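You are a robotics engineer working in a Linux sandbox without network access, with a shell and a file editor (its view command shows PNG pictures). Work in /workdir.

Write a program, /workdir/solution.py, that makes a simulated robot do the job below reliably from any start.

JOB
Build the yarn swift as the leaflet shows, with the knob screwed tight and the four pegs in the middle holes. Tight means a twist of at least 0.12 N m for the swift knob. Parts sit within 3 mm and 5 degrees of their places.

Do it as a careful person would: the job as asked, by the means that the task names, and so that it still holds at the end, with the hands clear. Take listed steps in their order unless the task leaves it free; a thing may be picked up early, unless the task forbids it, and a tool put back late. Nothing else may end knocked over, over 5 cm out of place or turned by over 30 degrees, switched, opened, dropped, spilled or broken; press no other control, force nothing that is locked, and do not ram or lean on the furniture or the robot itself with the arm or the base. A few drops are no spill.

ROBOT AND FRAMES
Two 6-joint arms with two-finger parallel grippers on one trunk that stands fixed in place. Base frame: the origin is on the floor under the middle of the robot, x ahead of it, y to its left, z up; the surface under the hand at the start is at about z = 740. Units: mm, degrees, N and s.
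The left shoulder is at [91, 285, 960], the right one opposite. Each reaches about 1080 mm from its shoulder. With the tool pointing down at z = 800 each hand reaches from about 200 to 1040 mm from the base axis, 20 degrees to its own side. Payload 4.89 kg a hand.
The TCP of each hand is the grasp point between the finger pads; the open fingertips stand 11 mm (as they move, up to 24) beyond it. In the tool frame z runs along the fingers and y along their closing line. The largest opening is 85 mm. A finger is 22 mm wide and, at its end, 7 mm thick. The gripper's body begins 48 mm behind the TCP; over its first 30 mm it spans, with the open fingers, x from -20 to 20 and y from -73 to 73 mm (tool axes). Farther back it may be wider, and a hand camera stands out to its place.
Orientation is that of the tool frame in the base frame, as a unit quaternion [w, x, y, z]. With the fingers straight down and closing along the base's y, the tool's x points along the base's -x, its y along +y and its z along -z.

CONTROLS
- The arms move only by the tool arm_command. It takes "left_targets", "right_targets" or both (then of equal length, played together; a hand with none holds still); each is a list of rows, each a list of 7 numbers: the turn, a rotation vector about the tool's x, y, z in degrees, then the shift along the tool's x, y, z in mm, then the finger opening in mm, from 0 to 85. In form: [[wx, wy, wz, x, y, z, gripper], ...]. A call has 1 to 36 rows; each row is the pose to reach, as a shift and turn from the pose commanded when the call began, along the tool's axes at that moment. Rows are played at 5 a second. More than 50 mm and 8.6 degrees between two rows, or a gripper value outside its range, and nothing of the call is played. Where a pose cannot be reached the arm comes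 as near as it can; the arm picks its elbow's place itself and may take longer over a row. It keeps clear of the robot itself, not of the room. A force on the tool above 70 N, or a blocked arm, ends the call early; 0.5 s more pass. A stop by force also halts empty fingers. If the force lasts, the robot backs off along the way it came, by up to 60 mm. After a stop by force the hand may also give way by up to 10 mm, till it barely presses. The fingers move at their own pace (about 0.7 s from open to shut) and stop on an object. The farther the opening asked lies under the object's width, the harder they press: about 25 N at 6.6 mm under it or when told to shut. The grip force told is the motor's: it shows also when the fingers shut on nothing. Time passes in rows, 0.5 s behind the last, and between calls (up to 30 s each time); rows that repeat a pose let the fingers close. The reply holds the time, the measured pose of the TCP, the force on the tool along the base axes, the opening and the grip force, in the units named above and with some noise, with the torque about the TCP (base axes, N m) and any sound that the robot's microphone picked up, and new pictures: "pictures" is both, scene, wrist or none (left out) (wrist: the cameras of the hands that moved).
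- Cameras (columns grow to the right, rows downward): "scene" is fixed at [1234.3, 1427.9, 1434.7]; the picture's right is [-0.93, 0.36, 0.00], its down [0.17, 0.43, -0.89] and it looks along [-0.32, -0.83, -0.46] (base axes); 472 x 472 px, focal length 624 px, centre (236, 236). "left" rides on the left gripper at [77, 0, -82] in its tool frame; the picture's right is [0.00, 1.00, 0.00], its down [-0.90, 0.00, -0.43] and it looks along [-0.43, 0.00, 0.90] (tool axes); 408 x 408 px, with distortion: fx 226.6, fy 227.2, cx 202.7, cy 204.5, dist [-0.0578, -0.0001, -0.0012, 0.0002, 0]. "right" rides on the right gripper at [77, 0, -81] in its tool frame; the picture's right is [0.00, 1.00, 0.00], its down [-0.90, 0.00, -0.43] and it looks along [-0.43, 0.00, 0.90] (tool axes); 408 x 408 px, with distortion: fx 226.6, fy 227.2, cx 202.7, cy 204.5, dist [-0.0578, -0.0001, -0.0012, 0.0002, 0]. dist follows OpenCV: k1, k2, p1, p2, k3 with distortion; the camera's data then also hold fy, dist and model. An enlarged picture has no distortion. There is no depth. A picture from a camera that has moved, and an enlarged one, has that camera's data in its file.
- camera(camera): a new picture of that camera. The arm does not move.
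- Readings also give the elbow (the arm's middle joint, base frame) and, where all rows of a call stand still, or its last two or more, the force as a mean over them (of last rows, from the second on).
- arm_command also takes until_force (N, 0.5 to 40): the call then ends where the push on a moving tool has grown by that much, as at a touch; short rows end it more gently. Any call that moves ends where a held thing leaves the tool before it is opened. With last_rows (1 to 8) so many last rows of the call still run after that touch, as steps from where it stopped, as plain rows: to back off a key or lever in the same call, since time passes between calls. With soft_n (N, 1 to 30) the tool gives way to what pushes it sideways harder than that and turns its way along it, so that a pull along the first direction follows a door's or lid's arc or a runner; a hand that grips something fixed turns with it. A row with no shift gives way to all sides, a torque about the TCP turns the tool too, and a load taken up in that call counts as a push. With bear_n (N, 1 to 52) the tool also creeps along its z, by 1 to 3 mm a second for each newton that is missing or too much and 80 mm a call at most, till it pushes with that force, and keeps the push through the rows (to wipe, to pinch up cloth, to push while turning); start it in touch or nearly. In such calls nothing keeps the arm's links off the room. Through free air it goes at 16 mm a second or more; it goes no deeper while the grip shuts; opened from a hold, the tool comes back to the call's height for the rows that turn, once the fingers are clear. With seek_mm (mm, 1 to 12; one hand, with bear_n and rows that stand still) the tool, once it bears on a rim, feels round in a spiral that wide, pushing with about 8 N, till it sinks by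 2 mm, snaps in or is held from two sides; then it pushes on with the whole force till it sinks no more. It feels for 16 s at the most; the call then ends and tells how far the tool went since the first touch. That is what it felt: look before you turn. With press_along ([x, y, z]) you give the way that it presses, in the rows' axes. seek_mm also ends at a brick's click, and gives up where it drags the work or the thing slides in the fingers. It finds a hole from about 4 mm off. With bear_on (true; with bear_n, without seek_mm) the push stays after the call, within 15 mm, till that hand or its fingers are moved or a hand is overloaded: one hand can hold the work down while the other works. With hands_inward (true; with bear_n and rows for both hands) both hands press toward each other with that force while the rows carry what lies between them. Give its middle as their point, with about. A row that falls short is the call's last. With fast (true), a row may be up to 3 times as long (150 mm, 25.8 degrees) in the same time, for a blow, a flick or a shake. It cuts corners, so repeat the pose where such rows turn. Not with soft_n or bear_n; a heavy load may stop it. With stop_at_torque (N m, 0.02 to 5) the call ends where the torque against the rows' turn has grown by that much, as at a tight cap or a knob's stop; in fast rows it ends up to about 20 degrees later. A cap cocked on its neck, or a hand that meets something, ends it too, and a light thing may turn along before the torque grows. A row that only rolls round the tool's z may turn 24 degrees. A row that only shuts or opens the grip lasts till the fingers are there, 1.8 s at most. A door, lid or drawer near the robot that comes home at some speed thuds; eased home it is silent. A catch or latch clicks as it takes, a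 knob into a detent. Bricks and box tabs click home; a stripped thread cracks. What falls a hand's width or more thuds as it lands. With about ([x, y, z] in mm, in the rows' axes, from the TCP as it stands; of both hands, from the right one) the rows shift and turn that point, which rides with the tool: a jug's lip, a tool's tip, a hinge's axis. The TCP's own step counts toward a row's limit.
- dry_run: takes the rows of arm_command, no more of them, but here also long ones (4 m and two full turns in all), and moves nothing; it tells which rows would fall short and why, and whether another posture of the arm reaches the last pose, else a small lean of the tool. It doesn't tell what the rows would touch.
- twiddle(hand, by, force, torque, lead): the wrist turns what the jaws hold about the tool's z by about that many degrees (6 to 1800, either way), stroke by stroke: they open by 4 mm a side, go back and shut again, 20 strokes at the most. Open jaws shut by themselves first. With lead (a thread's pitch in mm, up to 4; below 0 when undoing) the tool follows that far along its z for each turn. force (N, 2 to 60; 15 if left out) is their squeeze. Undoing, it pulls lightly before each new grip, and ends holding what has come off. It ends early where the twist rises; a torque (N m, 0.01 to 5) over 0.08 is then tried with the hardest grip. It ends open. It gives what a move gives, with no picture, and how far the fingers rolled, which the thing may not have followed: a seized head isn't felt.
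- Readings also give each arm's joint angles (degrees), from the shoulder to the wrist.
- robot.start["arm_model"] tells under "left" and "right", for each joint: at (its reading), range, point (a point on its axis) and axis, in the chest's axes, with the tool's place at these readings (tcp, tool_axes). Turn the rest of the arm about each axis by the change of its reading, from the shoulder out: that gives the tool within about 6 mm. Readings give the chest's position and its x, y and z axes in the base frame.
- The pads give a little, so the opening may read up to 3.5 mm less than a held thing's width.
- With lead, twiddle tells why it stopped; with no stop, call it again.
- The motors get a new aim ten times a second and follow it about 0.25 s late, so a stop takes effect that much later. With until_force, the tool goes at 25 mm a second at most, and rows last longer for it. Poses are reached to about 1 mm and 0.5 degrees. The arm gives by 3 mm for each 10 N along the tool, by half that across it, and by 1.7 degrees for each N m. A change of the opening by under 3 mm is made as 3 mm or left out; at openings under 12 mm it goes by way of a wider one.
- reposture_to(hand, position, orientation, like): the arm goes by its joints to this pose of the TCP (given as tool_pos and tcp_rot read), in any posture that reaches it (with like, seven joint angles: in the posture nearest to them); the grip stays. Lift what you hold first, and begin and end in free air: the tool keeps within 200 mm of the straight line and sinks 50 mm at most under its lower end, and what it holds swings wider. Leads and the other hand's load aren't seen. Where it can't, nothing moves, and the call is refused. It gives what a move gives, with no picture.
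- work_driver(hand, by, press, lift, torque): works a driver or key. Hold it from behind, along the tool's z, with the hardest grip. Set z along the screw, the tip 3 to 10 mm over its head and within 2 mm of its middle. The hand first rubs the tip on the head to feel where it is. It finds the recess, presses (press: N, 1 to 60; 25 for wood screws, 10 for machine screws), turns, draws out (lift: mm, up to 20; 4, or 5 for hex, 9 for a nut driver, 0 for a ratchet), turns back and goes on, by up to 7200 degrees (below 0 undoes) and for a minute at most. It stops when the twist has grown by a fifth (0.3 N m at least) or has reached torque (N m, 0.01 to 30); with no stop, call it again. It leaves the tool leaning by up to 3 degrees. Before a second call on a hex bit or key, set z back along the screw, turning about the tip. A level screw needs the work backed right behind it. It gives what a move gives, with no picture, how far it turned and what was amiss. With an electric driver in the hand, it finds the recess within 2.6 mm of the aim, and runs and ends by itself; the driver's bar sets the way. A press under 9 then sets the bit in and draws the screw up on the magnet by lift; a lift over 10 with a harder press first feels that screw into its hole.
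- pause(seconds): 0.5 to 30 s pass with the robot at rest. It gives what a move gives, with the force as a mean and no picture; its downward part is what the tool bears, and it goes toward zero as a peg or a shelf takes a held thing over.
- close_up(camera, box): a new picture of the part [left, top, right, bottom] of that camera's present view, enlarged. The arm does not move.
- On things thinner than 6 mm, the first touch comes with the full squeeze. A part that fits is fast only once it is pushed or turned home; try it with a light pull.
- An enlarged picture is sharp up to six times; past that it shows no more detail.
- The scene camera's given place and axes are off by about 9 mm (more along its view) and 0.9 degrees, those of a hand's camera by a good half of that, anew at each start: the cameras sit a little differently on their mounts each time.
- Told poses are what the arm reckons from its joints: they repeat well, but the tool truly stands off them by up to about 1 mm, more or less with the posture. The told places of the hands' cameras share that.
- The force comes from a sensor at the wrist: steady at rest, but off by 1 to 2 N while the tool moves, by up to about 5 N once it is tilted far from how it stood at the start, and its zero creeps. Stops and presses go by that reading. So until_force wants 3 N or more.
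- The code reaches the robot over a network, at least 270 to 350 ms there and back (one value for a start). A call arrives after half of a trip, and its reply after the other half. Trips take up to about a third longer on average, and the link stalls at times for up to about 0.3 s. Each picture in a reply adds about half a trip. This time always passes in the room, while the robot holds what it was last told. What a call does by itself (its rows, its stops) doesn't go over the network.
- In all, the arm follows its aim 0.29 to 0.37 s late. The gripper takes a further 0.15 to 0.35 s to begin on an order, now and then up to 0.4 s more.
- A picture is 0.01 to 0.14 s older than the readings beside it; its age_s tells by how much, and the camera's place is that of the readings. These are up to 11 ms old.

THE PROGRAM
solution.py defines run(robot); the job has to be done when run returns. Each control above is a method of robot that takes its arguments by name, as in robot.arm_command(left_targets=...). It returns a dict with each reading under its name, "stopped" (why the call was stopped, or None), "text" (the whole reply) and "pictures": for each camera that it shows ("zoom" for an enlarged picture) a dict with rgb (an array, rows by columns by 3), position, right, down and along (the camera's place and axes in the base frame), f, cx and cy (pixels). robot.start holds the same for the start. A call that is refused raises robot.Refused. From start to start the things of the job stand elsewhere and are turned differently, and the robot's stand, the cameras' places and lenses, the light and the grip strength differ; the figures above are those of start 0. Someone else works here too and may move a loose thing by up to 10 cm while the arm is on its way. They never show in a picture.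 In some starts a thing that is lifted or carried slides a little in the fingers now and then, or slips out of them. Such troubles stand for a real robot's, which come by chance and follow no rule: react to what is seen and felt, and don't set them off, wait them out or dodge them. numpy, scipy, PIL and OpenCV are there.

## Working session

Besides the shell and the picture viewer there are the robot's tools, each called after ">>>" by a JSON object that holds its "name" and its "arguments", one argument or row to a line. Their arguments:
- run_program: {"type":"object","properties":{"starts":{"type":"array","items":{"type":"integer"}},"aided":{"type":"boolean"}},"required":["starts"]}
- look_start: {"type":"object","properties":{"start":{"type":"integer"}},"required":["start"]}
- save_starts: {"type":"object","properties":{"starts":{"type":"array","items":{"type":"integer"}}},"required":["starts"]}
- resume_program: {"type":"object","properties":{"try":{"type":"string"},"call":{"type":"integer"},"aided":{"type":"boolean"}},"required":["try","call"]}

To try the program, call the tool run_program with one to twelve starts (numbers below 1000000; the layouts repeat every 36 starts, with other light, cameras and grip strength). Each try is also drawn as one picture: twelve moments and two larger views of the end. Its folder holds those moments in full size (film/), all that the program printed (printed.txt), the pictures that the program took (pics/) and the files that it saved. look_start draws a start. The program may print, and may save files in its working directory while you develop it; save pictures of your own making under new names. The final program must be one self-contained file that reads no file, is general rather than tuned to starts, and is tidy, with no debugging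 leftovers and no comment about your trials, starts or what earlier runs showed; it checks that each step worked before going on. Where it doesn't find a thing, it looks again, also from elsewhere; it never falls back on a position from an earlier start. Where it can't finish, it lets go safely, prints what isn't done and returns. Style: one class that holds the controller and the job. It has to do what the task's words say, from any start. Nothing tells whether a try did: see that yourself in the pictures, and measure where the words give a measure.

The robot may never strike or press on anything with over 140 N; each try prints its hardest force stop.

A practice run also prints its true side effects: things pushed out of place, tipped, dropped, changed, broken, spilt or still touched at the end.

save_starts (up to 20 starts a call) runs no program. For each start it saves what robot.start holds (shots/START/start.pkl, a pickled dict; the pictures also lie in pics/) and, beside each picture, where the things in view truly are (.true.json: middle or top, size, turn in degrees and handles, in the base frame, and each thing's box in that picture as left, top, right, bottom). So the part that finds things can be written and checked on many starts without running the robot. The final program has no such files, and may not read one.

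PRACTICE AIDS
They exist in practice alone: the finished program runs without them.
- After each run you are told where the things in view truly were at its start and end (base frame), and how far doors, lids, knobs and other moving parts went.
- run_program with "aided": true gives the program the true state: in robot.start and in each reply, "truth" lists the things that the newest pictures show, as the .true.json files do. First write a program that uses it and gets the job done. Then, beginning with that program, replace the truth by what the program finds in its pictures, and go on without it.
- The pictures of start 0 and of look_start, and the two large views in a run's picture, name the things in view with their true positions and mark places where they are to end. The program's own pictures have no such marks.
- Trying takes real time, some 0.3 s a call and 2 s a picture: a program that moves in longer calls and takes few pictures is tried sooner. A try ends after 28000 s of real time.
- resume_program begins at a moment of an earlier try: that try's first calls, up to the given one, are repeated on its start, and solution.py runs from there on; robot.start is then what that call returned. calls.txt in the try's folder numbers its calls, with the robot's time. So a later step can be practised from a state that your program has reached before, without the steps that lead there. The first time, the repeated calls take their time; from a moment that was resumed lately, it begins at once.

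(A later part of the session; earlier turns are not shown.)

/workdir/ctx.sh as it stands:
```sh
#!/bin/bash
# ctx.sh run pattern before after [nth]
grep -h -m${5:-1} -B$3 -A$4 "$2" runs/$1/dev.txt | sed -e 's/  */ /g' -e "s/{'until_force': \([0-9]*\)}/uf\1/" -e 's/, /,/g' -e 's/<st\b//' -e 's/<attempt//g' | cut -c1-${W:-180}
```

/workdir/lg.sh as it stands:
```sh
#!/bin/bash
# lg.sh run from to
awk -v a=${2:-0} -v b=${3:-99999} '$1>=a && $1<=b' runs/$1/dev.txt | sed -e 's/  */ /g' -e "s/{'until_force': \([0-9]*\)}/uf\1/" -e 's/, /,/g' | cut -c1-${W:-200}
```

```bash
cd /workdir && python3 unused.py; ./mk.sh final && wc -l solution.py && awk 'length>120' solution.py | head; ls; cat mk.sh
```

```text
['SwiftBuilder', 'Dev'] ['run', 'run']
dups set()
undefined set()
stored only set()
dups set()
undefined {'table', 'find_disc', 'best_pose', 'pegs', 'thing', 'taken_at', 'mount', 'in_hand', 'base', 'lift', 'reach_in', 'pose', 'ncall', 'move', 'attitude', 'fingertip', 'posture', 'SIZE', 'put_down', 'turned', 'heading', 'obstacles', '__dict__', 'gap', 'robot', 'bearing', 'held', 'axes'}
stored only {'shoulder'}
unused local __init__ {'Refused', 'start'}
2253 final.py
2253 solution.py
__pycache__
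ctx.sh
e1.py
e2.py
e3.py
e4.py
e5.py
e6.py
e7.py
e8.py
e9.py
ed.py
eng.py
exp.py
final.py
kin.py
lg.sh
lib0.py
lib1.py
mk.sh
mont.py
off.py
p1.py
p10.py
p11.py
p12.py
p13.py
p14.py
p2.py
p3.py
p4.py
p5.py
p6.py
p7.py
p8.py
p9.py
pics
runs
shots
solution.py
src
src_v1
src_v2
src_v3
src_v4
src_v5
src_v6
src_v7
src_v8
src_v9
start0
t1.py
t10.py
t11.py
t12.py
t13.py
t14.py
t15.py
t16.py
t17.py
t18.py
t19.py
t2.py
t20.py
t21.py
t22.py
t23.py
t24.py
t25.py
t26.py
t27.py
t28.py
t29.py
t3.py
t30.py
t31.py
t32.py
t33.py
t34.py
t35.py
t36.py
t37.py
t38.py
t39.py
t4.py
t40.py
t41.py
t42.py
t43.py
t44.py
t45.py
t46.py
t47.py
t48.py
t49.py
t5.py
t50.py
t51.py
t52.py
t53.py
t6.py
t60.py
t61.py
t62.py
t63.py
t64.py
t65.py
t66.py
t67.py
t68.py
t69.py
t7.py
t70.py
t71.py
t72.py
t73.py
t74.py
t75.py
t76.py
t77.py
t78.py
t79.py
t8.py
t80.py
t81.py
t82.py
t83.py
t84.py
t85.py
t86.py
t87.py
t88.py
t89.py
t9.py
t90.py
t91.py
t92.py
t93.py
tmp
unused.py
v.py
vis0.py
#!/bin/bash
# mk.sh [final | 'python dict']
cd /workdir; cat src/a_head.py src/b_sight.py src/c_move.py src/d_job.py src/e_run.py > final.py
if [ "$1" = final ]; then cp final.py solution.py; else python3 - "${1:-dict()}" <<'P'
import sys,pickle
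cfg=eval(sys.argv[1])
if 'resume' in cfg:
    run,t=cfg['resume']; d=pickle.load(open(f'runs/{run}/dev.pkl','rb')); s=min(d['snaps'],key=lambda s:abs(s['t']-t))
    print('snap',s['step'],s['again'],s['t'],[l for l in open(f'runs/{run}/calls.txt') if abs(float(l.split()[1])-s['t'])<0.06],s['call'])
    cfg['resume']=pickle.dumps(dict(step=s['step'],again=s['again'],state=s['state'],shoulder=d['shoulder'])).hex()
open('solution.py','w').write(open('final.py').read()+open('src/z_dev.py').read().replace('__CFG__',repr(cfg)))
P
fi
python3 -m py_compile solution.py && wc -l final.py
```

```bash
cd /workdir && cp -r src src_v10 && ./mk.sh && cat src/a_head.py && cat src/e_run.py
```

```text
2253 final.py
"""Builds the yarn swift, working with the left hand and its camera. Units: mm, degrees, N."""
import itertools
from functools import partial
from types import SimpleNamespace as Record

import cv2
import numpy as np
from scipy import ndimage
from scipy.optimize import least_squares
from scipy.spatial.transform import Rotation

UP = np.array([0.0, 0.0, 1.0])


class SwiftBuilder:
    """Sight, motion and the steps of the leaflet.

    A thing is a record of its kind, place p and axes R. Its origin is the middle of its
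    underside (of a peg: the middle of the ball). An attitude of the hand is (yaw, roll, lean);
    with a positive lean the fingers point toward the camera's side.
    """

    ARMS = ('lower arm', 'upper arm')
    DISCS = ('bush', 'collar', 'knob')
    HOLES = (-170, -135, -100, 100, 135, 170)
    # Outlines: convex solids as lists of (radius, height), rims as (x, radius, height).
    PEG = [[(9.5 * np.cos(a), 9.5 * np.sin(a)) for a in np.linspace(-1.5, 1.5, 17)],
           [(6.5, -7), (7.9, -105.5)], [(4.5, -105.5), (4.5, -119), (3, -121.5)]]
    SOLIDS = {
        'base': [[(74.6, 1.8), (76.15, 20.4), (74.6, 24.7)]],
        'spindle': [[(4, 71.6), (4, 77.4), (2.95, 80)]],
        'peg': PEG,
        'seated peg': PEG[:2],
        'fallen peg': PEG,
        'fallen bush': [[(19.9, 0.2), (19.9, 13.8)]],
        'fallen collar': [[(12.85, 0.3), (12.85, 8.7)]],
        'fallen knob': [[(15.6, 9.5), (15.6, 21.5)], [(9.9, 0), (9.9, 9.5)]],
    }
    RIMS = {
        'bush': [(0, 19.9, 13.8), (0, 4.25, 13.2)],
        'collar': [(0, 12.85, 8.6), (0, 4.25, 8)],
        'knob': [(0, 15, 20.5)],
        'fallen bush': [(0, 19.9, 13.8), (0, 4.25, 13.2)],
        'fallen collar': [(0, 12.85, 8.6), (0, 4.25, 8)],
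        'fallen knob': [(0, 15, 21.5), (0, 9.85, 0), (0, 4.2, 0)],
        'arm': [(x, 5.2, 18) for x in HOLES],
        'lower arm': [(x, 5.2, 18) for x in HOLES] + [(0, 4.3, 9)],
        'upper arm': [(x, 5.2, 18) for x in HOLES] + [(0, 4.3, 18)],
    }
    # Length, width and height of each part, and where its underside belongs over the table.
    SIZE = {'base': (152, 152, 32), 'bush': (40, 40, 14), 'collar': (26, 26, 9),
            'knob': (32, 32, 22), 'lower arm': (380, 32, 18), 'upper arm': (380, 32, 18),
            'arm': (380, 32, 18), 'arm on edge': (380, 18, 32), 'peg': (19, 19, 0), 'spindle': (8, 8, 80)}
    SEAT = {'bush': 32, 'lower arm': 46, 'upper arm': 46, 'collar': 64, 'knob': 73}
    SPINDLE = 80
    SHOULDER, TIP = 105.5, 121.5    # of a peg, under the middle of its ball
    YIELD = 5                       # how far the hand runs on, and the swift gives, till a peg's touch is felt
    EYE = (77, 0, -82)              # the camera's place in the tool frame
    SUPPORTS = (20, 0, 9, 32)       # peg board, table, arm board, base
    PITCH, TIGHT = 1.25, 0.2        # the knob's thread, and the twist to give it
    AWKWARD = 25                    # the cost from which on the base had better stand elsewhere
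    TRIES = 8

    def __init__(self, robot):
        self.robot = robot
        self.reading = robot.start
        self.shoulder = np.array(robot.start['chest position']) + robot.start['arm_model']['left']['point'][0]
        self.opening = 85.0
        self.mount = np.zeros(6)    # shift and turn of the camera against its told place
        self.table = 740.0
        self.base = None
        self.held = None            # the load, in the tool frame
        self.taken_at = None        # the pose of the hand where it took the load
        self.loose = {}             # parts that wait, where they were last seen
        self.pegs = []              # pegs that stand in their board
        self.built = {}             # parts on the spindle
        self.seated = {}            # pegs in the arms, by (arm, side)
        self.leaflet = np.zeros((0, 3))
        self.bumps = []             # where the fingertips met something unforeseen
        self.setbacks = []          # poses of the hand in which the present step has failed


def run(robot):
    SwiftBuilder(robot).build()
```

>>> {"name": "run_program", "arguments": {
  "starts": [228,230,231,232,233,234,235,252,253,254]
}}

```text
start 228: the program ran to its end; ended at 826 s after 325 calls; force stops 0; side effects: none; picture: runs/069_start228/film.png
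truly, at the start (base frame, mm): swift base middle [821.0, 422.0, 780.0], turned -115.0 degrees; nylon bush middle [456.0, 314.0, 767.0], turned -121.0 degrees; swift arm middle [1014.0, 625.0, 758.0], turned -45.0 degrees; swift arm middle [966.0, 577.0, 758.0], turned -45.0 degrees; brass collar middle [422.0, 257.0, 764.0], turned -121.0 degrees; swift peg middle [520.0, 284.0, 810.0], turned -121.0 degrees; swift peg middle [535.0, 222.0, 810.0], turned -121.0 degrees; swift peg middle [472.0, 205.0, 810.0], turned -121.0 degrees; swift peg middle [487.0, 142.0, 810.0], turned -121.0 degrees; swift knob middle [391.0, 206.0, 771.0], turned -121.0 degrees; swift peg board middle [471.0, 233.0, 750.0], turned -121.0 degrees
truly, at the end (base frame, mm): swift base middle [820.0, 422.0, 780.0], turned -116.0 degrees; nylon bush middle [820.0, 422.0, 779.0], turned -122.0 degrees; swift arm middle [820.0, 422.0, 795.0], turned -5.0 degrees; swift arm middle [820.0, 422.0, 795.0], turned -96.0 degrees; brass collar middle [820.0, 422.0, 808.0], turned -138.0 degrees; swift peg middle [955.0, 409.0, 854.0], turned -180.0 degrees; swift peg middle [833.0, 557.0, 854.0], turned -113.0 degrees; swift peg middle [807.0, 288.0, 853.0], turned -121.0 degrees; swift peg middle [686.0, 435.0, 853.0], turned -121.0 degrees; swift knob middle [820.0, 422.0, 825.0], turned 108.0 degrees; swift peg board middle [471.0, 233.0, 750.0], turned -121.0 degrees
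lower arm on the spindle: the lower arm has left the fingers
knob screwed tight: the fingers missed the knob
The swift is built.

start 230: the program ran to its end; ended at 677 s after 310 calls; force stops 0; side effects: none; picture: runs/069_start230/film.png
truly, at the start (base frame, mm): swift base middle [824.0, 282.0, 780.0], turned -159.0 degrees; nylon bush middle [592.0, 174.0, 767.0], turned -154.0 degrees; swift arm middle [1076.0, 493.0, 758.0], turned -39.0 degrees; swift arm middle [1033.0, 440.0, 758.0], turned -39.0 degrees; brass collar middle [532.0, 145.0, 764.0], turned -154.0 degrees; swift peg middle [629.0, 114.0, 810.0], turned -154.0 degrees; swift peg middle [607.0, 54.0, 810.0], turned -154.0 degrees; swift peg middle [546.0, 74.0, 810.0], turned -154.0 degrees; swift peg middle [524.0, 13.0, 810.0], turned -154.0 degrees; swift knob middle [478.0, 119.0, 771.0], turned -154.0 degrees; swift peg board middle [560.0, 98.0, 750.0], turned -154.0 degrees
truly, at the end (base frame, mm): swift base middle [813.0, 264.0, 780.0], turned -157.0 degrees; nylon bush middle [813.0, 264.0, 779.0], turned -152.0 degrees; swift arm middle [937.0, 330.0, 749.0], turned -33.0 degrees; swift arm middle [936.0, 292.0, 749.0], turned -33.0 degrees; brass collar middle [532.0, 145.0, 764.0], turned -154.0 degrees; swift peg middle [629.0, 114.0, 810.0], turned -154.0 degrees; swift peg middle [607.0, 54.0, 810.0], turned -154.0 degrees; swift peg middle [546.0, 74.0, 810.0], turned -154.0 degrees; swift peg middle [524.0, 13.0, 810.0], turned -154.0 degrees; swift knob middle [478.0, 119.0, 771.0], turned -154.0 degrees; swift peg board middle [560.0, 98.0, 750.0], turned -154.0 degrees
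lower arm on the spindle: the fingers missed the lower arm
lower arm on the spindle: the fingers missed the lower arm
lower arm on the spindle: the fingers missed the lower arm
lower arm on the spindle: the fingers missed the lower arm
lower arm on the spindle: the fingers missed the lower arm
lower arm on the spindle: the fingers missed the lower arm
lower arm on the spindle: the fingers missed the lower arm
lower arm on the spindle: the fingers missed the lower arm
not done: lower arm on the spindle; upper arm crosswise; collar on the spindle; knob screwed tight; peg 1 in a middle hole; peg 2 in a middle hole; peg 3 in a middle hole; peg 4 in a middle hole

start 231: the program ran to its end; ended at 802 s after 328 calls; force stops 0; side effects: none; picture: runs/069_start231/film.png
truly, at the start (base frame, mm): swift base middle [877.0, 302.0, 780.0], turned -134.0 degrees; nylon bush middle [589.0, 201.0, 767.0], turned -146.0 degrees; swift arm middle [1104.0, 528.0, 758.0], turned -49.0 degrees; swift arm middle [1052.0, 484.0, 758.0], turned -49.0 degrees; brass collar middle [535.0, 164.0, 764.0], turned -146.0 degrees; swift peg middle [634.0, 147.0, 810.0], turned -146.0 degrees; swift peg middle [621.0, 84.0, 810.0], turned -146.0 degrees; swift peg middle [558.0, 95.0, 810.0], turned -146.0 degrees; swift peg middle [545.0, 32.0, 810.0], turned -146.0 degrees; swift knob middle [485.0, 131.0, 771.0], turned -146.0 degrees; swift peg board middle [569.0, 121.0, 750.0], turned -146.0 degrees
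truly, at the end (base frame, mm): swift base middle [839.0, 260.0, 780.0], turned -146.0 degrees; nylon bush middle [839.0, 260.0, 779.0], turned -154.0 degrees; swift arm middle [839.0, 260.0, 795.0], turned -29.0 degrees; swift arm middle [839.0, 260.0, 795.0], turned -119.0 degrees; brass collar middle [839.0, 260.0, 808.0], turned -153.0 degrees; swift peg middle [957.0, 195.0, 854.0], turned 134.0 degrees; swift peg middle [904.0, 378.0, 853.0], turned -146.0 degrees; swift peg middle [774.0, 141.0, 854.0], turned -147.0 degrees; swift peg middle [721.0, 324.0, 854.0], turned -146.0 degrees; swift knob middle [839.0, 260.0, 825.0], turned 37.0 degrees; swift peg board middle [569.0, 121.0, 750.0], turned -146.0 degrees
The swift is built.

start 232: the program ran to its end; ended at 840 s after 347 calls; force stops 0; side effects: none; picture: runs/069_start232/film.png
truly, at the start (base frame, mm): swift base middle [864.0, 282.0, 780.0], turned -115.0 degrees; nylon bush middle [604.0, 169.0, 767.0], turned -150.0 degrees; swift arm middle [1099.0, 526.0, 758.0], turned -52.0 degrees; swift arm middle [1046.0, 484.0, 758.0], turned -52.0 degrees; brass collar middle [547.0, 136.0, 764.0], turned -150.0 degrees; swift peg middle [646.0, 113.0, 810.0], turned -150.0 degrees; swift peg middle [628.0, 51.0, 810.0], turned -150.0 degrees; swift peg middle [566.0, 66.0, 810.0], turned -150.0 degrees; swift peg middle [549.0, 4.0, 810.0], turned -150.0 degrees; swift knob middle [495.0, 106.0, 771.0], turned -150.0 degrees; swift peg board middle [578.0, 91.0, 750.0], turned -150.0 degrees
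truly, at the end (base frame, mm): swift base middle [864.0, 282.0, 780.0], turned -116.0 degrees; nylon bush middle [864.0, 282.0, 779.0], turned -152.0 degrees; swift arm middle [864.0, 282.0, 795.0], turned -50.0 degrees; swift arm middle [864.0, 282.0, 795.0], turned 40.0 degrees; brass collar middle [864.0, 282.0, 808.0], turned 176.0 degrees; swift peg middle [950.0, 178.0, 853.0], turned 141.0 degrees; swift peg middle [968.0, 368.0, 854.0], turned 141.0 degrees; swift peg middle [760.0, 196.0, 853.0], turned -152.0 degrees; swift peg middle [778.0, 386.0, 853.0], turned -150.0 degrees; swift knob middle [864.0, 282.0, 825.0], turned 108.0 degrees; swift peg board middle [578.0, 91.0, 750.0], turned -150.0 degrees
lower arm on the spindle: the lower arm has left the fingers
The swift is built.

start 233: the program ran to its end; ended at 734 s after 293 calls; force stops 0; side effects: none; picture: runs/069_start233/film.png
truly, at the start (base frame, mm): swift base middle [835.0, 410.0, 780.0], turned -104.0 degrees; nylon bush middle [493.0, 309.0, 767.0], turned -133.0 degrees; swift arm middle [1009.0, 655.0, 758.0], turned -49.0 degrees; swift arm middle [957.0, 610.0, 758.0], turned -49.0 degrees; brass collar middle [448.0, 260.0, 764.0], turned -133.0 degrees; swift peg middle [549.0, 267.0, 810.0], turned -133.0 degrees; swift peg middle [551.0, 202.0, 810.0], turned -133.0 degrees; swift peg middle [486.0, 199.0, 810.0], turned -133.0 degrees; swift peg middle [488.0, 135.0, 810.0], turned -133.0 degrees; swift knob middle [407.0, 216.0, 771.0], turned -133.0 degrees; swift peg board middle [491.0, 226.0, 750.0], turned -133.0 degrees
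truly, at the end (base frame, mm): swift base middle [835.0, 410.0, 780.0], turned -111.0 degrees; nylon bush middle [835.0, 409.0, 779.0], turned -152.0 degrees; swift arm middle [835.0, 410.0, 795.0], turned -22.0 degrees; swift arm middle [835.0, 410.0, 795.0], turned -112.0 degrees; brass collar middle [835.0, 410.0, 808.0], turned -114.0 degrees; swift peg middle [960.0, 359.0, 853.0], turned 158.0 degrees; swift peg middle [885.0, 535.0, 853.0], turned -131.0 degrees; swift peg middle [785.0, 284.0, 854.0], turned -130.0 degrees; swift peg middle [710.0, 461.0, 853.0], turned -132.0 degrees; swift knob middle [835.0, 410.0, 825.0], turned 43.0 degrees; swift peg board middle [491.0, 226.0, 750.0], turned -133.0 degrees
collar on the spindle: the collar is no longer where it was
The swift is built.

start 234: the program ran to its end; ended at 691 s after 277 calls; force stops 0; side effects: none; picture: runs/069_start234/film.png
truly, at the start (base frame, mm): swift base middle [847.0, 239.0, 780.0], turned -122.0 degrees; nylon bush middle [653.0, 141.0, 767.0], turned -167.0 degrees; swift arm middle [1089.0, 501.0, 758.0], turned -37.0 degrees; swift arm middle [1049.0, 447.0, 758.0], turned -37.0 degrees; brass collar middle [589.0, 126.0, 764.0], turned -167.0 degrees; swift peg middle [676.0, 75.0, 810.0], turned -167.0 degrees; swift peg middle [641.0, 20.0, 810.0], turned -167.0 degrees; swift peg middle [586.0, 54.0, 810.0], turned -167.0 degrees; swift peg middle [551.0, -1.0, 810.0], turned -167.0 degrees; swift knob middle [530.0, 113.0, 771.0], turned -167.0 degrees; swift peg board middle [605.0, 74.0, 750.0], turned -167.0 degrees
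truly, at the end (base frame, mm): swift base middle [844.0, 240.0, 780.0], turned -134.0 degrees; nylon bush middle [844.0, 240.0, 779.0], turned 176.0 degrees; swift arm middle [845.0, 240.0, 795.0], turned -43.0 degrees; swift arm middle [845.0, 240.0, 795.0], turned -133.0 degrees; brass collar middle [844.0, 240.0, 808.0], turned -148.0 degrees; swift peg middle [943.0, 147.0, 853.0], turned 131.0 degrees; swift peg middle [937.0, 338.0, 853.0], turned 172.0 degrees; swift peg middle [752.0, 142.0, 854.0], turned -167.0 degrees; swift peg middle [747.0, 333.0, 854.0], turned -167.0 degrees; swift knob middle [844.0, 240.0, 825.0], turned 120.0 degrees; swift peg board middle [605.0, 74.0, 750.0], turned -167.0 degrees
The swift is built.

start 235: the program ran to its end; ended at 788 s after 334 calls; force stops 0; side effects: none; picture: runs/069_start235/film.png
truly, at the start (base frame, mm): swift base middle [884.0, 261.0, 780.0], turned -105.0 degrees; nylon bush middle [597.0, 143.0, 767.0], turned -137.0 degrees; swift arm middle [1067.0, 505.0, 758.0], turned -53.0 degrees; swift arm middle [1013.0, 464.0, 758.0], turned -53.0 degrees; brass collar middle [549.0, 97.0, 764.0], turned -137.0 degrees; swift peg middle [650.0, 97.0, 810.0], turned -137.0 degrees; swift peg middle [648.0, 32.0, 810.0], turned -137.0 degrees; swift peg middle [583.0, 33.0, 810.0], turned -137.0 degrees; swift peg middle [581.0, -31.0, 810.0], turned -137.0 degrees; swift knob middle [506.0, 56.0, 771.0], turned -137.0 degrees; swift peg board middle [590.0, 60.0, 750.0], turned -137.0 degrees
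truly, at the end (base frame, mm): swift base middle [884.0, 261.0, 780.0], turned -105.0 degrees; nylon bush middle [884.0, 261.0, 779.0], turned -143.0 degrees; swift arm middle [884.0, 261.0, 795.0], turned -31.0 degrees; swift arm middle [884.0, 261.0, 795.0], turned 59.0 degrees; brass collar middle [884.0, 261.0, 808.0], turned -166.0 degrees; swift peg middle [1000.0, 192.0, 854.0], turned 133.0 degrees; swift peg middle [954.0, 377.0, 854.0], turned 168.0 degrees; swift peg middle [814.0, 146.0, 854.0], turned -135.0 degrees; swift peg middle [768.0, 331.0, 854.0], turned -136.0 degrees; swift knob middle [884.0, 261.0, 825.0], turned 138.0 degrees; swift peg board middle [590.0, 60.0, 750.0], turned -137.0 degrees
The swift is built.

start 252: the program ran to its end; ended at 853 s after 348 calls; force stops 0; side effects: none; picture: runs/069_start252/film.png
truly, at the start (base frame, mm): swift base middle [832.0, 268.0, 780.0], turned -156.0 degrees; nylon bush middle [548.0, 175.0, 767.0], turned -131.0 degrees; swift arm middle [1105.0, 527.0, 758.0], turned -60.0 degrees; swift arm middle [1047.0, 493.0, 758.0], turned -60.0 degrees; brass collar middle [505.0, 125.0, 764.0], turned -131.0 degrees; swift peg middle [606.0, 135.0, 810.0], turned -131.0 degrees; swift peg middle [610.0, 70.0, 810.0], turned -131.0 degrees; swift peg middle [546.0, 65.0, 810.0], turned -131.0 degrees; swift peg middle [550.0, 1.0, 810.0], turned -131.0 degrees; swift knob middle [466.0, 79.0, 771.0], turned -131.0 degrees; swift peg board middle [550.0, 92.0, 750.0], turned -131.0 degrees
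truly, at the end (base frame, mm): swift base middle [829.0, 269.0, 780.0], turned -164.0 degrees; nylon bush middle [829.0, 269.0, 779.0], turned -145.0 degrees; swift arm middle [829.0, 269.0, 795.0], turned -66.0 degrees; swift arm middle [829.0, 269.0, 795.0], turned 24.0 degrees; brass collar middle [829.0, 269.0, 808.0], turned -107.0 degrees; swift peg middle [952.0, 325.0, 853.0], turned 179.0 degrees; swift peg middle [885.0, 146.0, 853.0], turned -130.0 degrees; swift peg middle [774.0, 392.0, 853.0], turned -129.0 degrees; swift peg middle [706.0, 213.0, 854.0], turned -130.0 degrees; swift knob middle [829.0, 269.0, 825.0], turned 179.0 degrees; swift peg board middle [550.0, 92.0, 750.0], turned -131.0 degrees
finding the parts: the views of the base do not agree
The swift is built.

start 253: the program ran to its end; ended at 1037 s after 444 calls; force stops 0; side effects: none; picture: runs/069_start253/film.png
truly, at the start (base frame, mm): swift base middle [869.0, 260.0, 780.0], turned -145.0 degrees; nylon bush middle [565.0, 165.0, 767.0], turned -131.0 degrees; swift arm middle [1114.0, 479.0, 758.0], turned -49.0 degrees; swift arm middle [1062.0, 435.0, 758.0], turned -49.0 degrees; brass collar middle [522.0, 115.0, 764.0], turned -131.0 degrees; swift peg middle [623.0, 124.0, 810.0], turned -131.0 degrees; swift peg middle [626.0, 60.0, 810.0], turned -131.0 degrees; swift peg middle [562.0, 54.0, 810.0], turned -131.0 degrees; swift peg middle [566.0, -10.0, 810.0], turned -131.0 degrees; swift knob middle [482.0, 70.0, 771.0], turned -131.0 degrees; swift peg board middle [566.0, 82.0, 750.0], turned -131.0 degrees
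truly, at the end (base frame, mm): swift base middle [866.0, 262.0, 780.0], turned -149.0 degrees; nylon bush middle [866.0, 261.0, 779.0], turned 42.0 degrees; swift arm middle [866.0, 261.0, 795.0], turned -29.0 degrees; swift arm middle [866.0, 261.0, 795.0], turned -119.0 degrees; brass collar middle [866.0, 262.0, 808.0], turned -162.0 degrees; swift peg middle [984.0, 196.0, 853.0], turned 148.0 degrees; swift peg middle [932.0, 380.0, 854.0], turned -130.0 degrees; swift peg middle [801.0, 143.0, 854.0], turned -131.0 degrees; swift peg middle [748.0, 327.0, 853.0], turned -134.0 degrees; swift knob middle [866.0, 262.0, 825.0], turned 124.0 degrees; swift peg board middle [566.0, 82.0, 750.0], turned -131.0 degrees
bush on the spindle: the bush is no longer where it was
bush on the spindle: the bush has left the fingers
bush on the spindle: the bush has left the fingers
upper arm crosswise: the upper arm has left the fingers
collar on the spindle: the collar has left the fingers
The swift is built.

start 254: the program ran to its end; ended at 807 s after 317 calls; force stops 0; side effects: none; picture: runs/069_start254/film.png
truly, at the start (base frame, mm): swift base middle [868.0, 371.0, 780.0], turned -169.0 degrees; nylon bush middle [577.0, 217.0, 767.0], turned -137.0 degrees; swift arm middle [1060.0, 554.0, 758.0], turned -61.0 degrees; swift arm middle [1001.0, 522.0, 758.0], turned -61.0 degrees; brass collar middle [529.0, 172.0, 764.0], turned -137.0 degrees; swift peg middle [630.0, 171.0, 810.0], turned -137.0 degrees; swift peg middle [628.0, 107.0, 810.0], turned -137.0 degrees; swift peg middle [564.0, 108.0, 810.0], turned -137.0 degrees; swift peg middle [561.0, 44.0, 810.0], turned -137.0 degrees; swift knob middle [486.0,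 131.0, 771.0], turned -137.0 degrees; swift peg board middle [570.0, 135.0, 750.0], turned -137.0 degrees
truly, at the end (base frame, mm): swift base middle [868.0, 371.0, 780.0], turned -169.0 degrees; nylon bush middle [868.0, 371.0, 779.0], turned -142.0 degrees; swift arm middle [869.0, 371.0, 795.0], turned -55.0 degrees; swift arm middle [869.0, 371.0, 795.0], turned 35.0 degrees; brass collar middle [868.0, 371.0, 808.0], turned -100.0 degrees; swift peg middle [979.0, 448.0, 853.0], turned 162.0 degrees; swift peg middle [946.0, 260.0, 853.0], turned 153.0 degrees; swift peg middle [791.0, 482.0, 853.0], turned -136.0 degrees; swift peg middle [758.0, 294.0, 854.0], turned -135.0 degrees; swift knob middle [868.0, 371.0, 825.0], turned 114.0 degrees; swift peg board middle [570.0, 135.0, 750.0], turned -137.0 degrees
The swift is built.
```

```bash
cd /workdir && W=170 ./ctx.sh 069_start230 'missed the lower arm' 30 3 | head -150
```

```text
 170.5 cmd release<put_down<shift_arm [996.8,555.9,823.4] [141. 8. 35.] g 46.5 F [-0.8,0.3,0.9] 
 171.8 cmd travel<look_down<overviews [997.5,555.7,882.7] [141. 8. 35.] g 46.5 F [-1.3,-0.3,1.0] 
 174.2 cmd travel<look_down<overviews [965.8,550.8,1014.1] [147. -0. 25.] g 46.5 F [-1.4,0.5,0.4] 
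 176.5 cmd set_fingers<look_down<overviews [965.9,550.7,1014.1] [147. -0. 25.] g 85.1 F [-1.1,0.0,0.9] 
 181.4 cmd travel<look_down<free_place [847.2,462.1,1053.8] [141. -0. 25.] g 85.1 F [-1.5,0.4,0.4] 
 185.0 cmd set_fingers<take_arm<shift_arm [847.3,462.2,1053.7] [141. -0. 25.] g 46.5 F [-1.6,0.3,0.2] 
 190.2 cmd travel<take_arm<shift_arm [873.7,514.4,970.3] [141. -2. 27.] g 46.5 F [-1.3,-0.1,1.2] uf12 
 195.4 cmd travel<take_arm<shift_arm [900.1,567.5,885.7] [141. -3. 29.] g 46.5 F [-1.9,-0.6,0.9] uf12 
 199.9 cmd travel<take_arm<shift_arm [918.9,606.4,822.5] [141. -4. 30.] g 46.5 F [-1.1,-0.6,0.8] uf12 
 199.9 fit#163 take_arm [(34,'lower arm')] m1.00 n4 [1060.6 492. 747.4] d [ 1.6 0.2 -2.2] [0. 0. 0.]
 202.1 cmd settle<take<take [919.6,605.9,822.8] [141. -4. 30.] g 46.5 F [-2.2,-0.1,1.0] 
 203.7 cmd settle<take<take [919.2,605.2,822.6] [141. -4. 30.] g 46.5 F [-1.3,0.0,0.9] 
 207.0 cmd take<take<take_arm [919.7,606.1,778.3] [141. -4. 30.] g 46.5 F [-0.9,0.1,0.6] uf5 
 208.9 cmd set_fingers<take<take [919.9,606.1,779.2] [141. -4. 30.] g 32.5 F [-0.7,-0.3,2.4] 
 214.1 cmd shift_arm<fetch_arm<fit_arm [854.8,526.6,777.9] [141. -4. 30.] g 31.9 F [-1.5,0.8,1.3] uf12 load [997.1 414.5 748. ] 
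 217.2 cmd shift_arm<fetch_arm<fit_arm [827.8,493.6,777.7] [141. -4. 30.] g 31.9 F [-2.0,-0.1,0.4] uf12 load [969.5 380.9 747.5] 
 219.1 cmd set_fingers<release<shift_arm [827.9,494.2,778.5] [141. -4. 30.] g 46.5 F [-2.4,0.3,0.0] 
 221.3 cmd release<shift_arm<fetch_arm [826.5,492.0,823.0] [141. -4. 30.] g 46.5 F [-2.0,-0.4,0.5] 
 223.9 cmd travel<look_down<overviews [881.7,450.3,1013.7] [141. -0. 25.] g 46.5 F [-0.6,-0.8,0.2] 
 226.0 cmd set_fingers<look_down<overviews [881.6,450.3,1013.7] [141. -0. 25.] g 85.1 F [-0.8,-0.8,0.7] 
 230.4 cmd travel<look_down<free_place [809.3,413.4,1054.1] [138. -0. 25.] g 85.1 F [-0.9,-1.1,0.4] 
 233.7 cmd set_fingers<take_arm<shift_arm [809.3,413.4,1054.1] [138. -0. 25.] g 46.5 F [-0.8,-1.4,0.3] 
 236.5 cmd travel<take_arm<shift_arm [919.6,428.6,815.2] [142. 8. 30.] g 46.5 F [-2.0,-0.3,0.7] 
 236.5 fit#168 take_arm [(39,'lower arm')] m1.00 n5 [972.6 385.2 739.1] d [ 1.6 0.3 -1.4] [0. 0. 0.]
 238.7 cmd settle<take<take [922.4,429.2,815.2] [142. 8. 30.] g 46.5 F [-1.1,0.1,0.5] 
 240.2 cmd settle<take<take [921.4,429.8,815.2] [142. 8. 30.] g 46.5 F [-2.1,-0.2,1.3] 
 243.1 cmd take<take<take_arm [921.7,428.3,777.6] [142. 8. 30.] g 46.5 F [-1.1,-0.2,2.1] uf5 TOUCH 
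 244.6 cmd take<take<take_arm [921.7,428.1,778.7] [142. 8. 30.] g 46.5 F [-1.4,-0.8,0.9] 
 246.7 cmd set_fingers<take<take [921.8,430.4,783.2] [142. 8. 30.] g 0.0 F [-1.1,1.9,8.0] 
 249.3 cmd set_fingers<take<take [921.9,430.4,783.4] [142. 8. 30.] g 48.7 F [-1.6,-0.8,1.0] 
 249.3 !!!!! RuntimeError('the fingers missed the lower arm')
 254.5 cmd draw_back<build<run [921.8,428.5,859.6] [141. 8. 30.] g 48.7 F [-1.3,-0.2,0.2] uf10 
 256.2 cmd draw_back<build<run [921.6,428.6,866.0] [141. 8. 30.] g 48.7 F [-0.2,0.6,-0.1] uf10 
 259.0 cmd travel<look_down<overviews [747.3,360.2,1013.5] [135. -0. 25.] g 48.7 F [-0.4,-0.5,0.6] 
```

View /workdir/runs/069_start230/film.png

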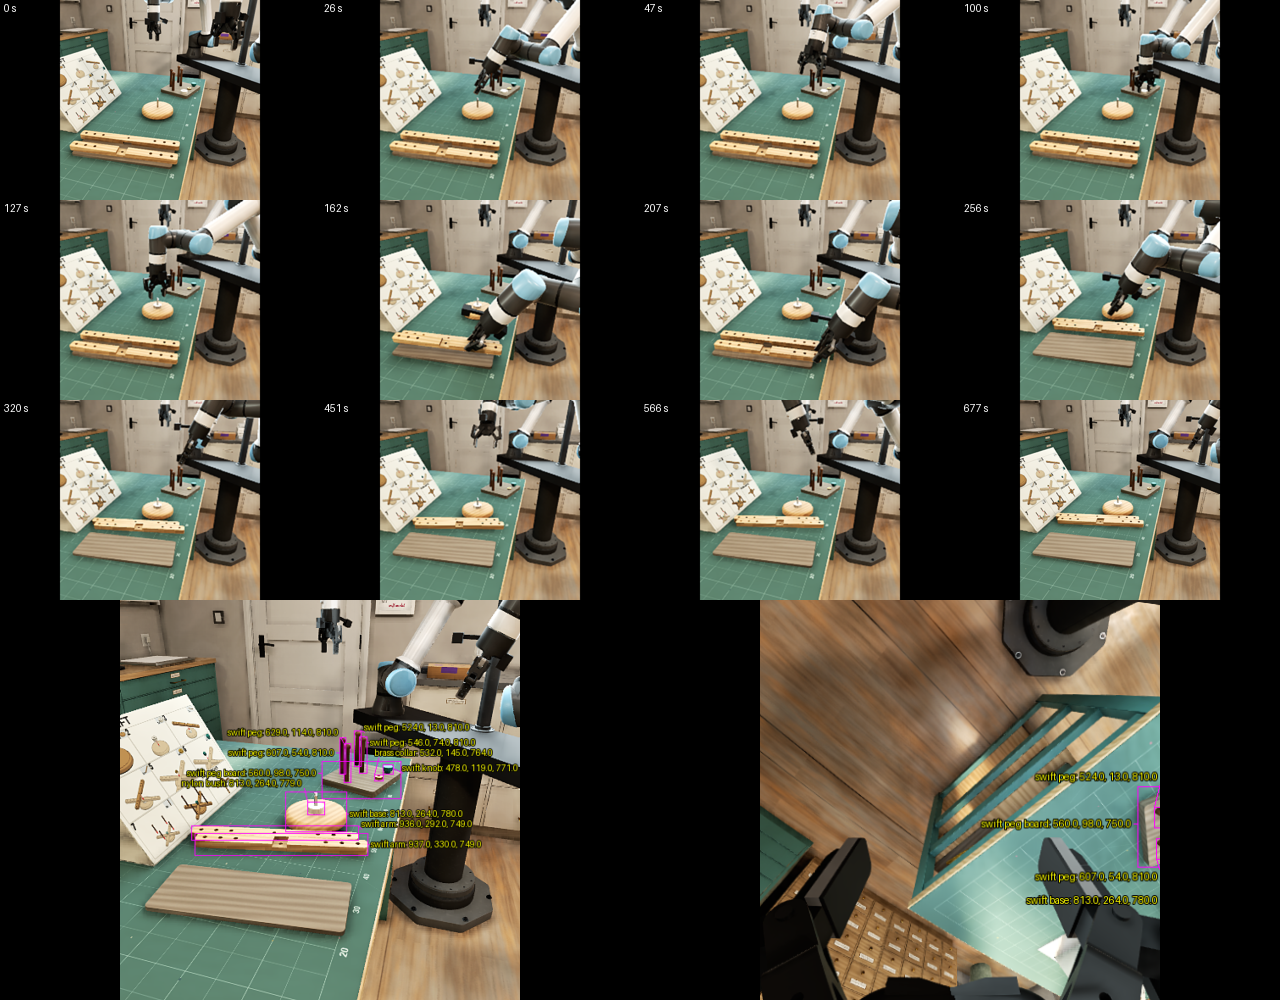

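```bash
cd /workdir && W=170 ./lg.sh 069_start230 130 172 | cut -c1-170; echo ...; W=170 ./lg.sh 069_start230 249 420 | cut -c1-170
```

```text
 132.2 cmd travel<look_down<overviews [984.0,552.0,1013.0] [146. 0. 25.] g 60.8 F [-0.7,-0.3,1.4] 
 134.3 cmd set_fingers<look_down<overviews [984.1,552.0,1013.3] [146. 0. 25.] g 85.1 F [-1.2,-0.1,0.6] 
 138.8 cmd set_fingers<take_arm<shift_arm [984.1,552.0,1013.3] [146. 0. 25.] g 46.5 F [-1.7,0.1,0.8] 
 140.9 cmd travel<take_arm<shift_arm [1006.8,553.3,854.5] [141. 8. 35.] g 46.5 F [-0.8,-0.5,2.0] 
 143.8 cmd travel<take_arm<shift_arm [1007.4,552.3,822.9] [140. 8. 35.] g 46.5 F [-1.7,-0.4,0.9] uf12 
 143.8 fit#156 take_arm [(29,'lower arm')] m1.00 n6 [1075. 492.6 747.8] d [ 1.2 -0.1 -1.8] [ 0. 0. -0.]
 146.1 cmd settle<take<take [1006.9,551.6,823.2] [141. 8. 35.] g 46.5 F [-1.8,-0.5,1.1] 
 147.7 cmd settle<take<take [1008.2,552.0,823.1] [141. 8. 35.] g 46.5 F [-1.3,0.0,1.6] 
 151.1 cmd take<take<take_arm [1007.7,551.5,779.0] [141. 8. 35.] g 46.5 F [-1.6,-0.6,1.6] uf5 
 153.2 cmd set_fingers<take<take [1007.7,551.7,779.5] [141. 8. 35.] g 31.9 F [0.0,-0.8,2.3] 
 155.0 cmd shift_arm<fetch_arm<fit_arm [1007.4,551.3,808.6] [141. 8. 35.] g 31.9 F [-2.0,0.3,-0.3] load [1073.8 491.1 778.8] 
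 156.4 cmd travel<put_down<shift_arm [1007.0,551.1,868.6] [141. 8. 35.] g 31.9 F [-1.1,0.2,-0.6] load [1073.4 490.8 838.8] 
 157.7 cmd travel<put_down<shift_arm [993.5,551.4,869.7] [141. 8. 35.] g 31.9 F [-1.4,0.0,-0.3] load [1060.3 491.4 840.3] 
 161.8 cmd travel<put_down<shift_arm [992.6,551.2,808.6] [141. 8. 35.] g 31.9 F [-1.8,-0.3,0.4] uf12 load [1059. 490.9 778.8] 
 163.4 cmd settle<put_down<shift_arm [992.6,551.3,801.1] [141. 8. 35.] g 31.9 F [-1.5,-0.5,0.1] load [1059.1 491.1 771.4] 
 166.4 cmd put_down<shift_arm<fetch_arm [993.0,551.3,779.5] [141. 8. 35.] g 31.9 F [-1.4,-0.7,2.2] uf4 TOUCH load [1059.6 491.1 750. ] 
 168.3 cmd set_fingers<release<put_down [993.0,551.3,779.5] [141. 8. 35.] g 46.5 F [-1.4,-0.5,1.1] 
 170.5 cmd release<put_down<shift_arm [996.8,555.9,823.4] [141. 8. 35.] g 46.5 F [-0.8,0.3,0.9] 
 171.8 cmd travel<look_down<overviews [997.5,555.7,882.7] [141. 8. 35.] g 46.5 F [-1.3,-0.3,1.0] 
...
 249.3 cmd set_fingers<take<take [921.9,430.4,783.4] [142. 8. 30.] g 48.7 F [-1.6,-0.8,1.0] 
 249.3 !!!!! RuntimeError('the fingers missed the lower arm')
 254.5 cmd draw_back<build<run [921.8,428.5,859.6] [141. 8. 30.] g 48.7 F [-1.3,-0.2,0.2] uf10 
 256.2 cmd draw_back<build<run [921.6,428.6,866.0] [141. 8. 30.] g 48.7 F [-0.2,0.6,-0.1] uf10 
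 259.0 cmd travel<look_down<overviews [747.3,360.2,1013.5] [135. -0. 25.] g 48.7 F [-0.4,-0.5,0.6] 
 261.1 cmd set_fingers<look_down<overviews [747.2,360.1,1013.6] [135. -0. 25.] g 85.1 F [-0.6,-0.5,0.6] 
 263.2 cmd travel<look_down<overviews [745.3,361.2,1013.6] [135. -0. 25.] g 85.1 F [-1.6,0.1,0.4] 
 269.4 cmd travel<look_down<overviews [742.0,264.4,1032.4] [-28. -1. 25.] g 85.1 F [0.7,-1.1,-1.1] 
 273.6 cmd travel<look_down<overviews [739.6,200.7,1044.4] [-135. 0. 25.] g 85.1 F [-1.2,-0.5,-0.5] 
 273.6 site_cost 0.0 [823. 283. 741.]
 275.8 cmd travel<look_down<overviews [692.2,215.9,1044.3] [-135. 0. 25.] g 85.1 F [-0.7,-1.0,0.3] 
 281.0 cmd travel<look_down<overviews [775.1,355.4,1027.0] [27. 1. 26.] g 85.1 F [-0.8,-0.6,-0.5] 
 285.0 cmd travel<look_down<overviews [833.5,454.2,1013.9] [141. 0. 24.] g 85.1 F [-2.0,-1.1,0.1] 
 286.8 cmd travel<look_down<overviews [884.9,455.0,1013.4] [141. 0. 25.] g 85.1 F [-1.3,-0.4,0.2] 
 291.1 cmd travel<look_down<free_place [804.5,409.6,1053.4] [138. -0. 25.] g 85.1 F [-1.8,-0.3,0.0] 
 294.4 cmd set_fingers<take_arm<shift_arm [804.6,409.7,1053.3] [138. -0. 25.] g 46.5 F [-1.9,-0.5,0.2] 
 297.1 cmd travel<take_arm<shift_arm [910.1,419.8,815.0] [144. 8. 35.] g 46.5 F [-1.6,-0.4,0.9] 
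 297.1 fit#179 take_arm [(47,'lower arm')] m0.99 n5 [965.6 376.5 739.1] d [ 1.5 0.2 -1.4] [ 0. 0. -0.1]
 299.3 cmd settle<take<take [911.3,419.6,815.4] [144. 8. 35.] g 46.5 F [-2.0,-0.6,0.9] 
 300.8 cmd settle<take<take [911.8,420.0,814.1] [143. 8. 35.] g 46.5 F [-1.8,0.1,0.6] 
 303.8 cmd take<take<take_arm [911.5,420.4,777.7] [144. 8. 35.] g 46.5 F [-1.4,-0.3,1.6] uf5 TOUCH 
 305.4 cmd take<take<take_arm [911.5,420.4,778.8] [144. 8. 35.] g 46.5 F [-1.7,0.0,0.6] 
 307.9 cmd set_fingers<take<take [912.0,422.2,782.8] [144. 8. 35.] g 0.0 F [-1.7,2.8,8.5] 
 310.5 cmd set_fingers<take<take [911.9,422.3,782.8] [144. 8. 35.] g 47.9 F [-2.0,-0.2,0.8] 
 310.5 !!!!! RuntimeError('the fingers missed the lower arm')
 315.6 cmd draw_back<build<run [912.2,420.6,860.8] [144. 8. 35.] g 47.9 F [-1.1,-0.4,0.6] uf10 
 317.4 cmd draw_back<build<run [912.3,420.3,866.4] [144. 8. 35.] g 47.9 F [-1.8,-0.4,1.1] uf10 
 320.1 cmd travel<look_down<overviews [745.5,362.4,1014.4] [135. 0. 25.] g 47.9 F [-1.2,-0.7,1.1] 
 322.3 cmd set_fingers<look_down<overviews [745.6,362.4,1014.4] [135. 0. 25.] g 85.1 F [-1.3,-0.9,1.1] 
 324.5 cmd travel<look_down<overviews [745.1,361.5,1013.6] [135. 0. 25.] g 85.1 F [-0.6,-0.9,0.6] 
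 330.5 cmd travel<look_down<overviews [742.0,264.5,1031.4] [-28. 0. 25.] g 85.1 F [0.3,-0.3,-1.8] 
 334.7 cmd travel<look_down<overviews [739.7,199.6,1043.8] [-135. 0. 25.] g 85.1 F [-1.6,0.8,0.1] 
 334.7 site_cost 0.0 [823. 282. 741.]
 336.9 cmd travel<look_down<overviews [692.8,214.7,1043.7] [-135. -0. 25.] g 85.1 F [-0.2,0.1,0.0] 
 342.1 cmd travel<look_down<overviews [771.2,350.6,1026.7] [27. -0. 25.] g 85.1 F [-0.5,-1.6,-0.9] 
 346.0 cmd travel<look_down<overviews [827.5,446.5,1014.3] [141. -0. 25.] g 85.1 F [-1.6,-1.1,1.1] 
 347.7 cmd travel<look_down<overviews [877.8,447.1,1013.4] [141. -0. 25.] g 85.1 F [-1.5,0.2,0.8] 
 352.1 cmd travel<look_down<free_place [803.2,406.3,1053.8] [138. 0. 25.] g 85.1 F [-0.9,-0.3,-0.1] 
 355.4 cmd set_fingers<take_arm<shift_arm [803.3,406.3,1053.9] [138. 0. 25.] g 45.9 F [-1.0,-0.5,-0.1] 
 358.1 cmd travel<take_arm<shift_arm [903.1,411.9,814.6] [146. 8. 35.] g 45.9 F [-1.5,-0.1,1.2] 
 358.1 fit#189 take_arm [(55,'lower arm')] m1.00 n5 [960.4 368.7 739.1] d [ 1.2 0. -1.4] [0. 0. 0.]
 360.3 cmd settle<take<take [904.2,410.0,814.6] [146. 8. 35.] g 45.9 F [-2.7,-0.3,1.5] 
 363.2 cmd take<take<take_arm [905.1,409.6,777.9] [146. 8. 35.] g 45.9 F [-1.5,-0.3,2.6] uf5 TOUCH 
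 364.7 cmd take<take<take_arm [905.2,409.7,778.9] [146. 8. 35.] g 45.9 F [-1.9,-1.3,0.7] 
 366.9 cmd set_fingers<take<take [905.1,410.8,782.7] [146. 8. 35.] g 0.0 F [-0.9,0.7,7.3] 
 369.5 cmd set_fingers<take<take [905.0,410.9,782.7] [146. 8. 35.] g 48.4 F [-2.3,-0.2,1.4] 
 369.5 !!!!! RuntimeError('the fingers missed the lower arm')
 374.6 cmd draw_back<build<run [904.8,409.1,860.5] [146. 8. 35.] g 48.4 F [-1.6,0.0,0.3] uf10 
 376.4 cmd draw_back<build<run [905.3,409.4,866.8] [146. 8. 35.] g 48.4 F [-1.7,-0.7,0.4] uf10 
 379.0 cmd travel<look_down<overviews [744.8,362.3,1013.2] [135. 0. 25.] g 48.4 F [-1.0,-0.8,1.2] 
 381.1 cmd set_fingers<look_down<overviews [744.9,362.3,1013.3] [135. 0. 25.] g 85.1 F [-0.8,-1.5,1.4] 
 387.8 cmd travel<look_down<overviews [742.3,264.2,1033.0] [-28. -0. 25.] g 85.1 F [-0.7,-1.0,-0.7] 
 391.9 cmd travel<look_down<overviews [739.9,199.7,1044.6] [-135. 0. 25.] g 85.1 F [-0.4,-0.4,-0.3] 
 391.9 site_cost 0.0 [823. 283. 741.]
 394.3 cmd travel<look_down<overviews [692.8,215.1,1044.9] [-135. 0. 25.] g 85.1 F [-0.8,-0.4,-0.5] 
 399.4 cmd travel<look_down<overviews [769.9,346.5,1026.4] [26. 0. 25.] g 85.1 F [-1.1,-1.0,-0.3] 
 403.3 cmd travel<look_down<overviews [824.2,439.2,1014.0] [140. -0. 25.] g 85.1 F [-1.7,-0.5,0.7] 
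 405.1 cmd travel<look_down<overviews [874.2,440.2,1013.3] [141. -0. 25.] g 85.1 F [-1.5,-0.3,0.8] 
 409.4 cmd travel<look_down<free_place [800.2,402.8,1054.1] [137. 0. 25.] g 85.1 F [-1.0,-1.1,0.4] 
 412.6 cmd set_fingers<take_arm<shift_arm [800.3,402.8,1053.9] [137. 0. 25.] g 46.5 F [-1.1,-0.7,0.3] 
 415.4 cmd travel<take_arm<shift_arm [915.6,388.5,814.7] [149. 8. 30.] g 46.5 F [-1.3,-0.5,0.7] 
 415.4 fit#199 take_arm [(63,'lower arm')] m1.00 n5 [955.1 360.7 739.2] d [ 1.1 0.2 -1.4] [ 0. 0. -0.]
 417.5 cmd settle<take<take [917.6,387.6,814.9] [149. 8. 30.] g 46.5 F [-1.5,-0.8,0.7] 
 419.1 cmd settle<take<take [917.1,386.8,815.1] [149. 8. 30.] g 46.5 F [-1.2,-1.1,0.8] 
```

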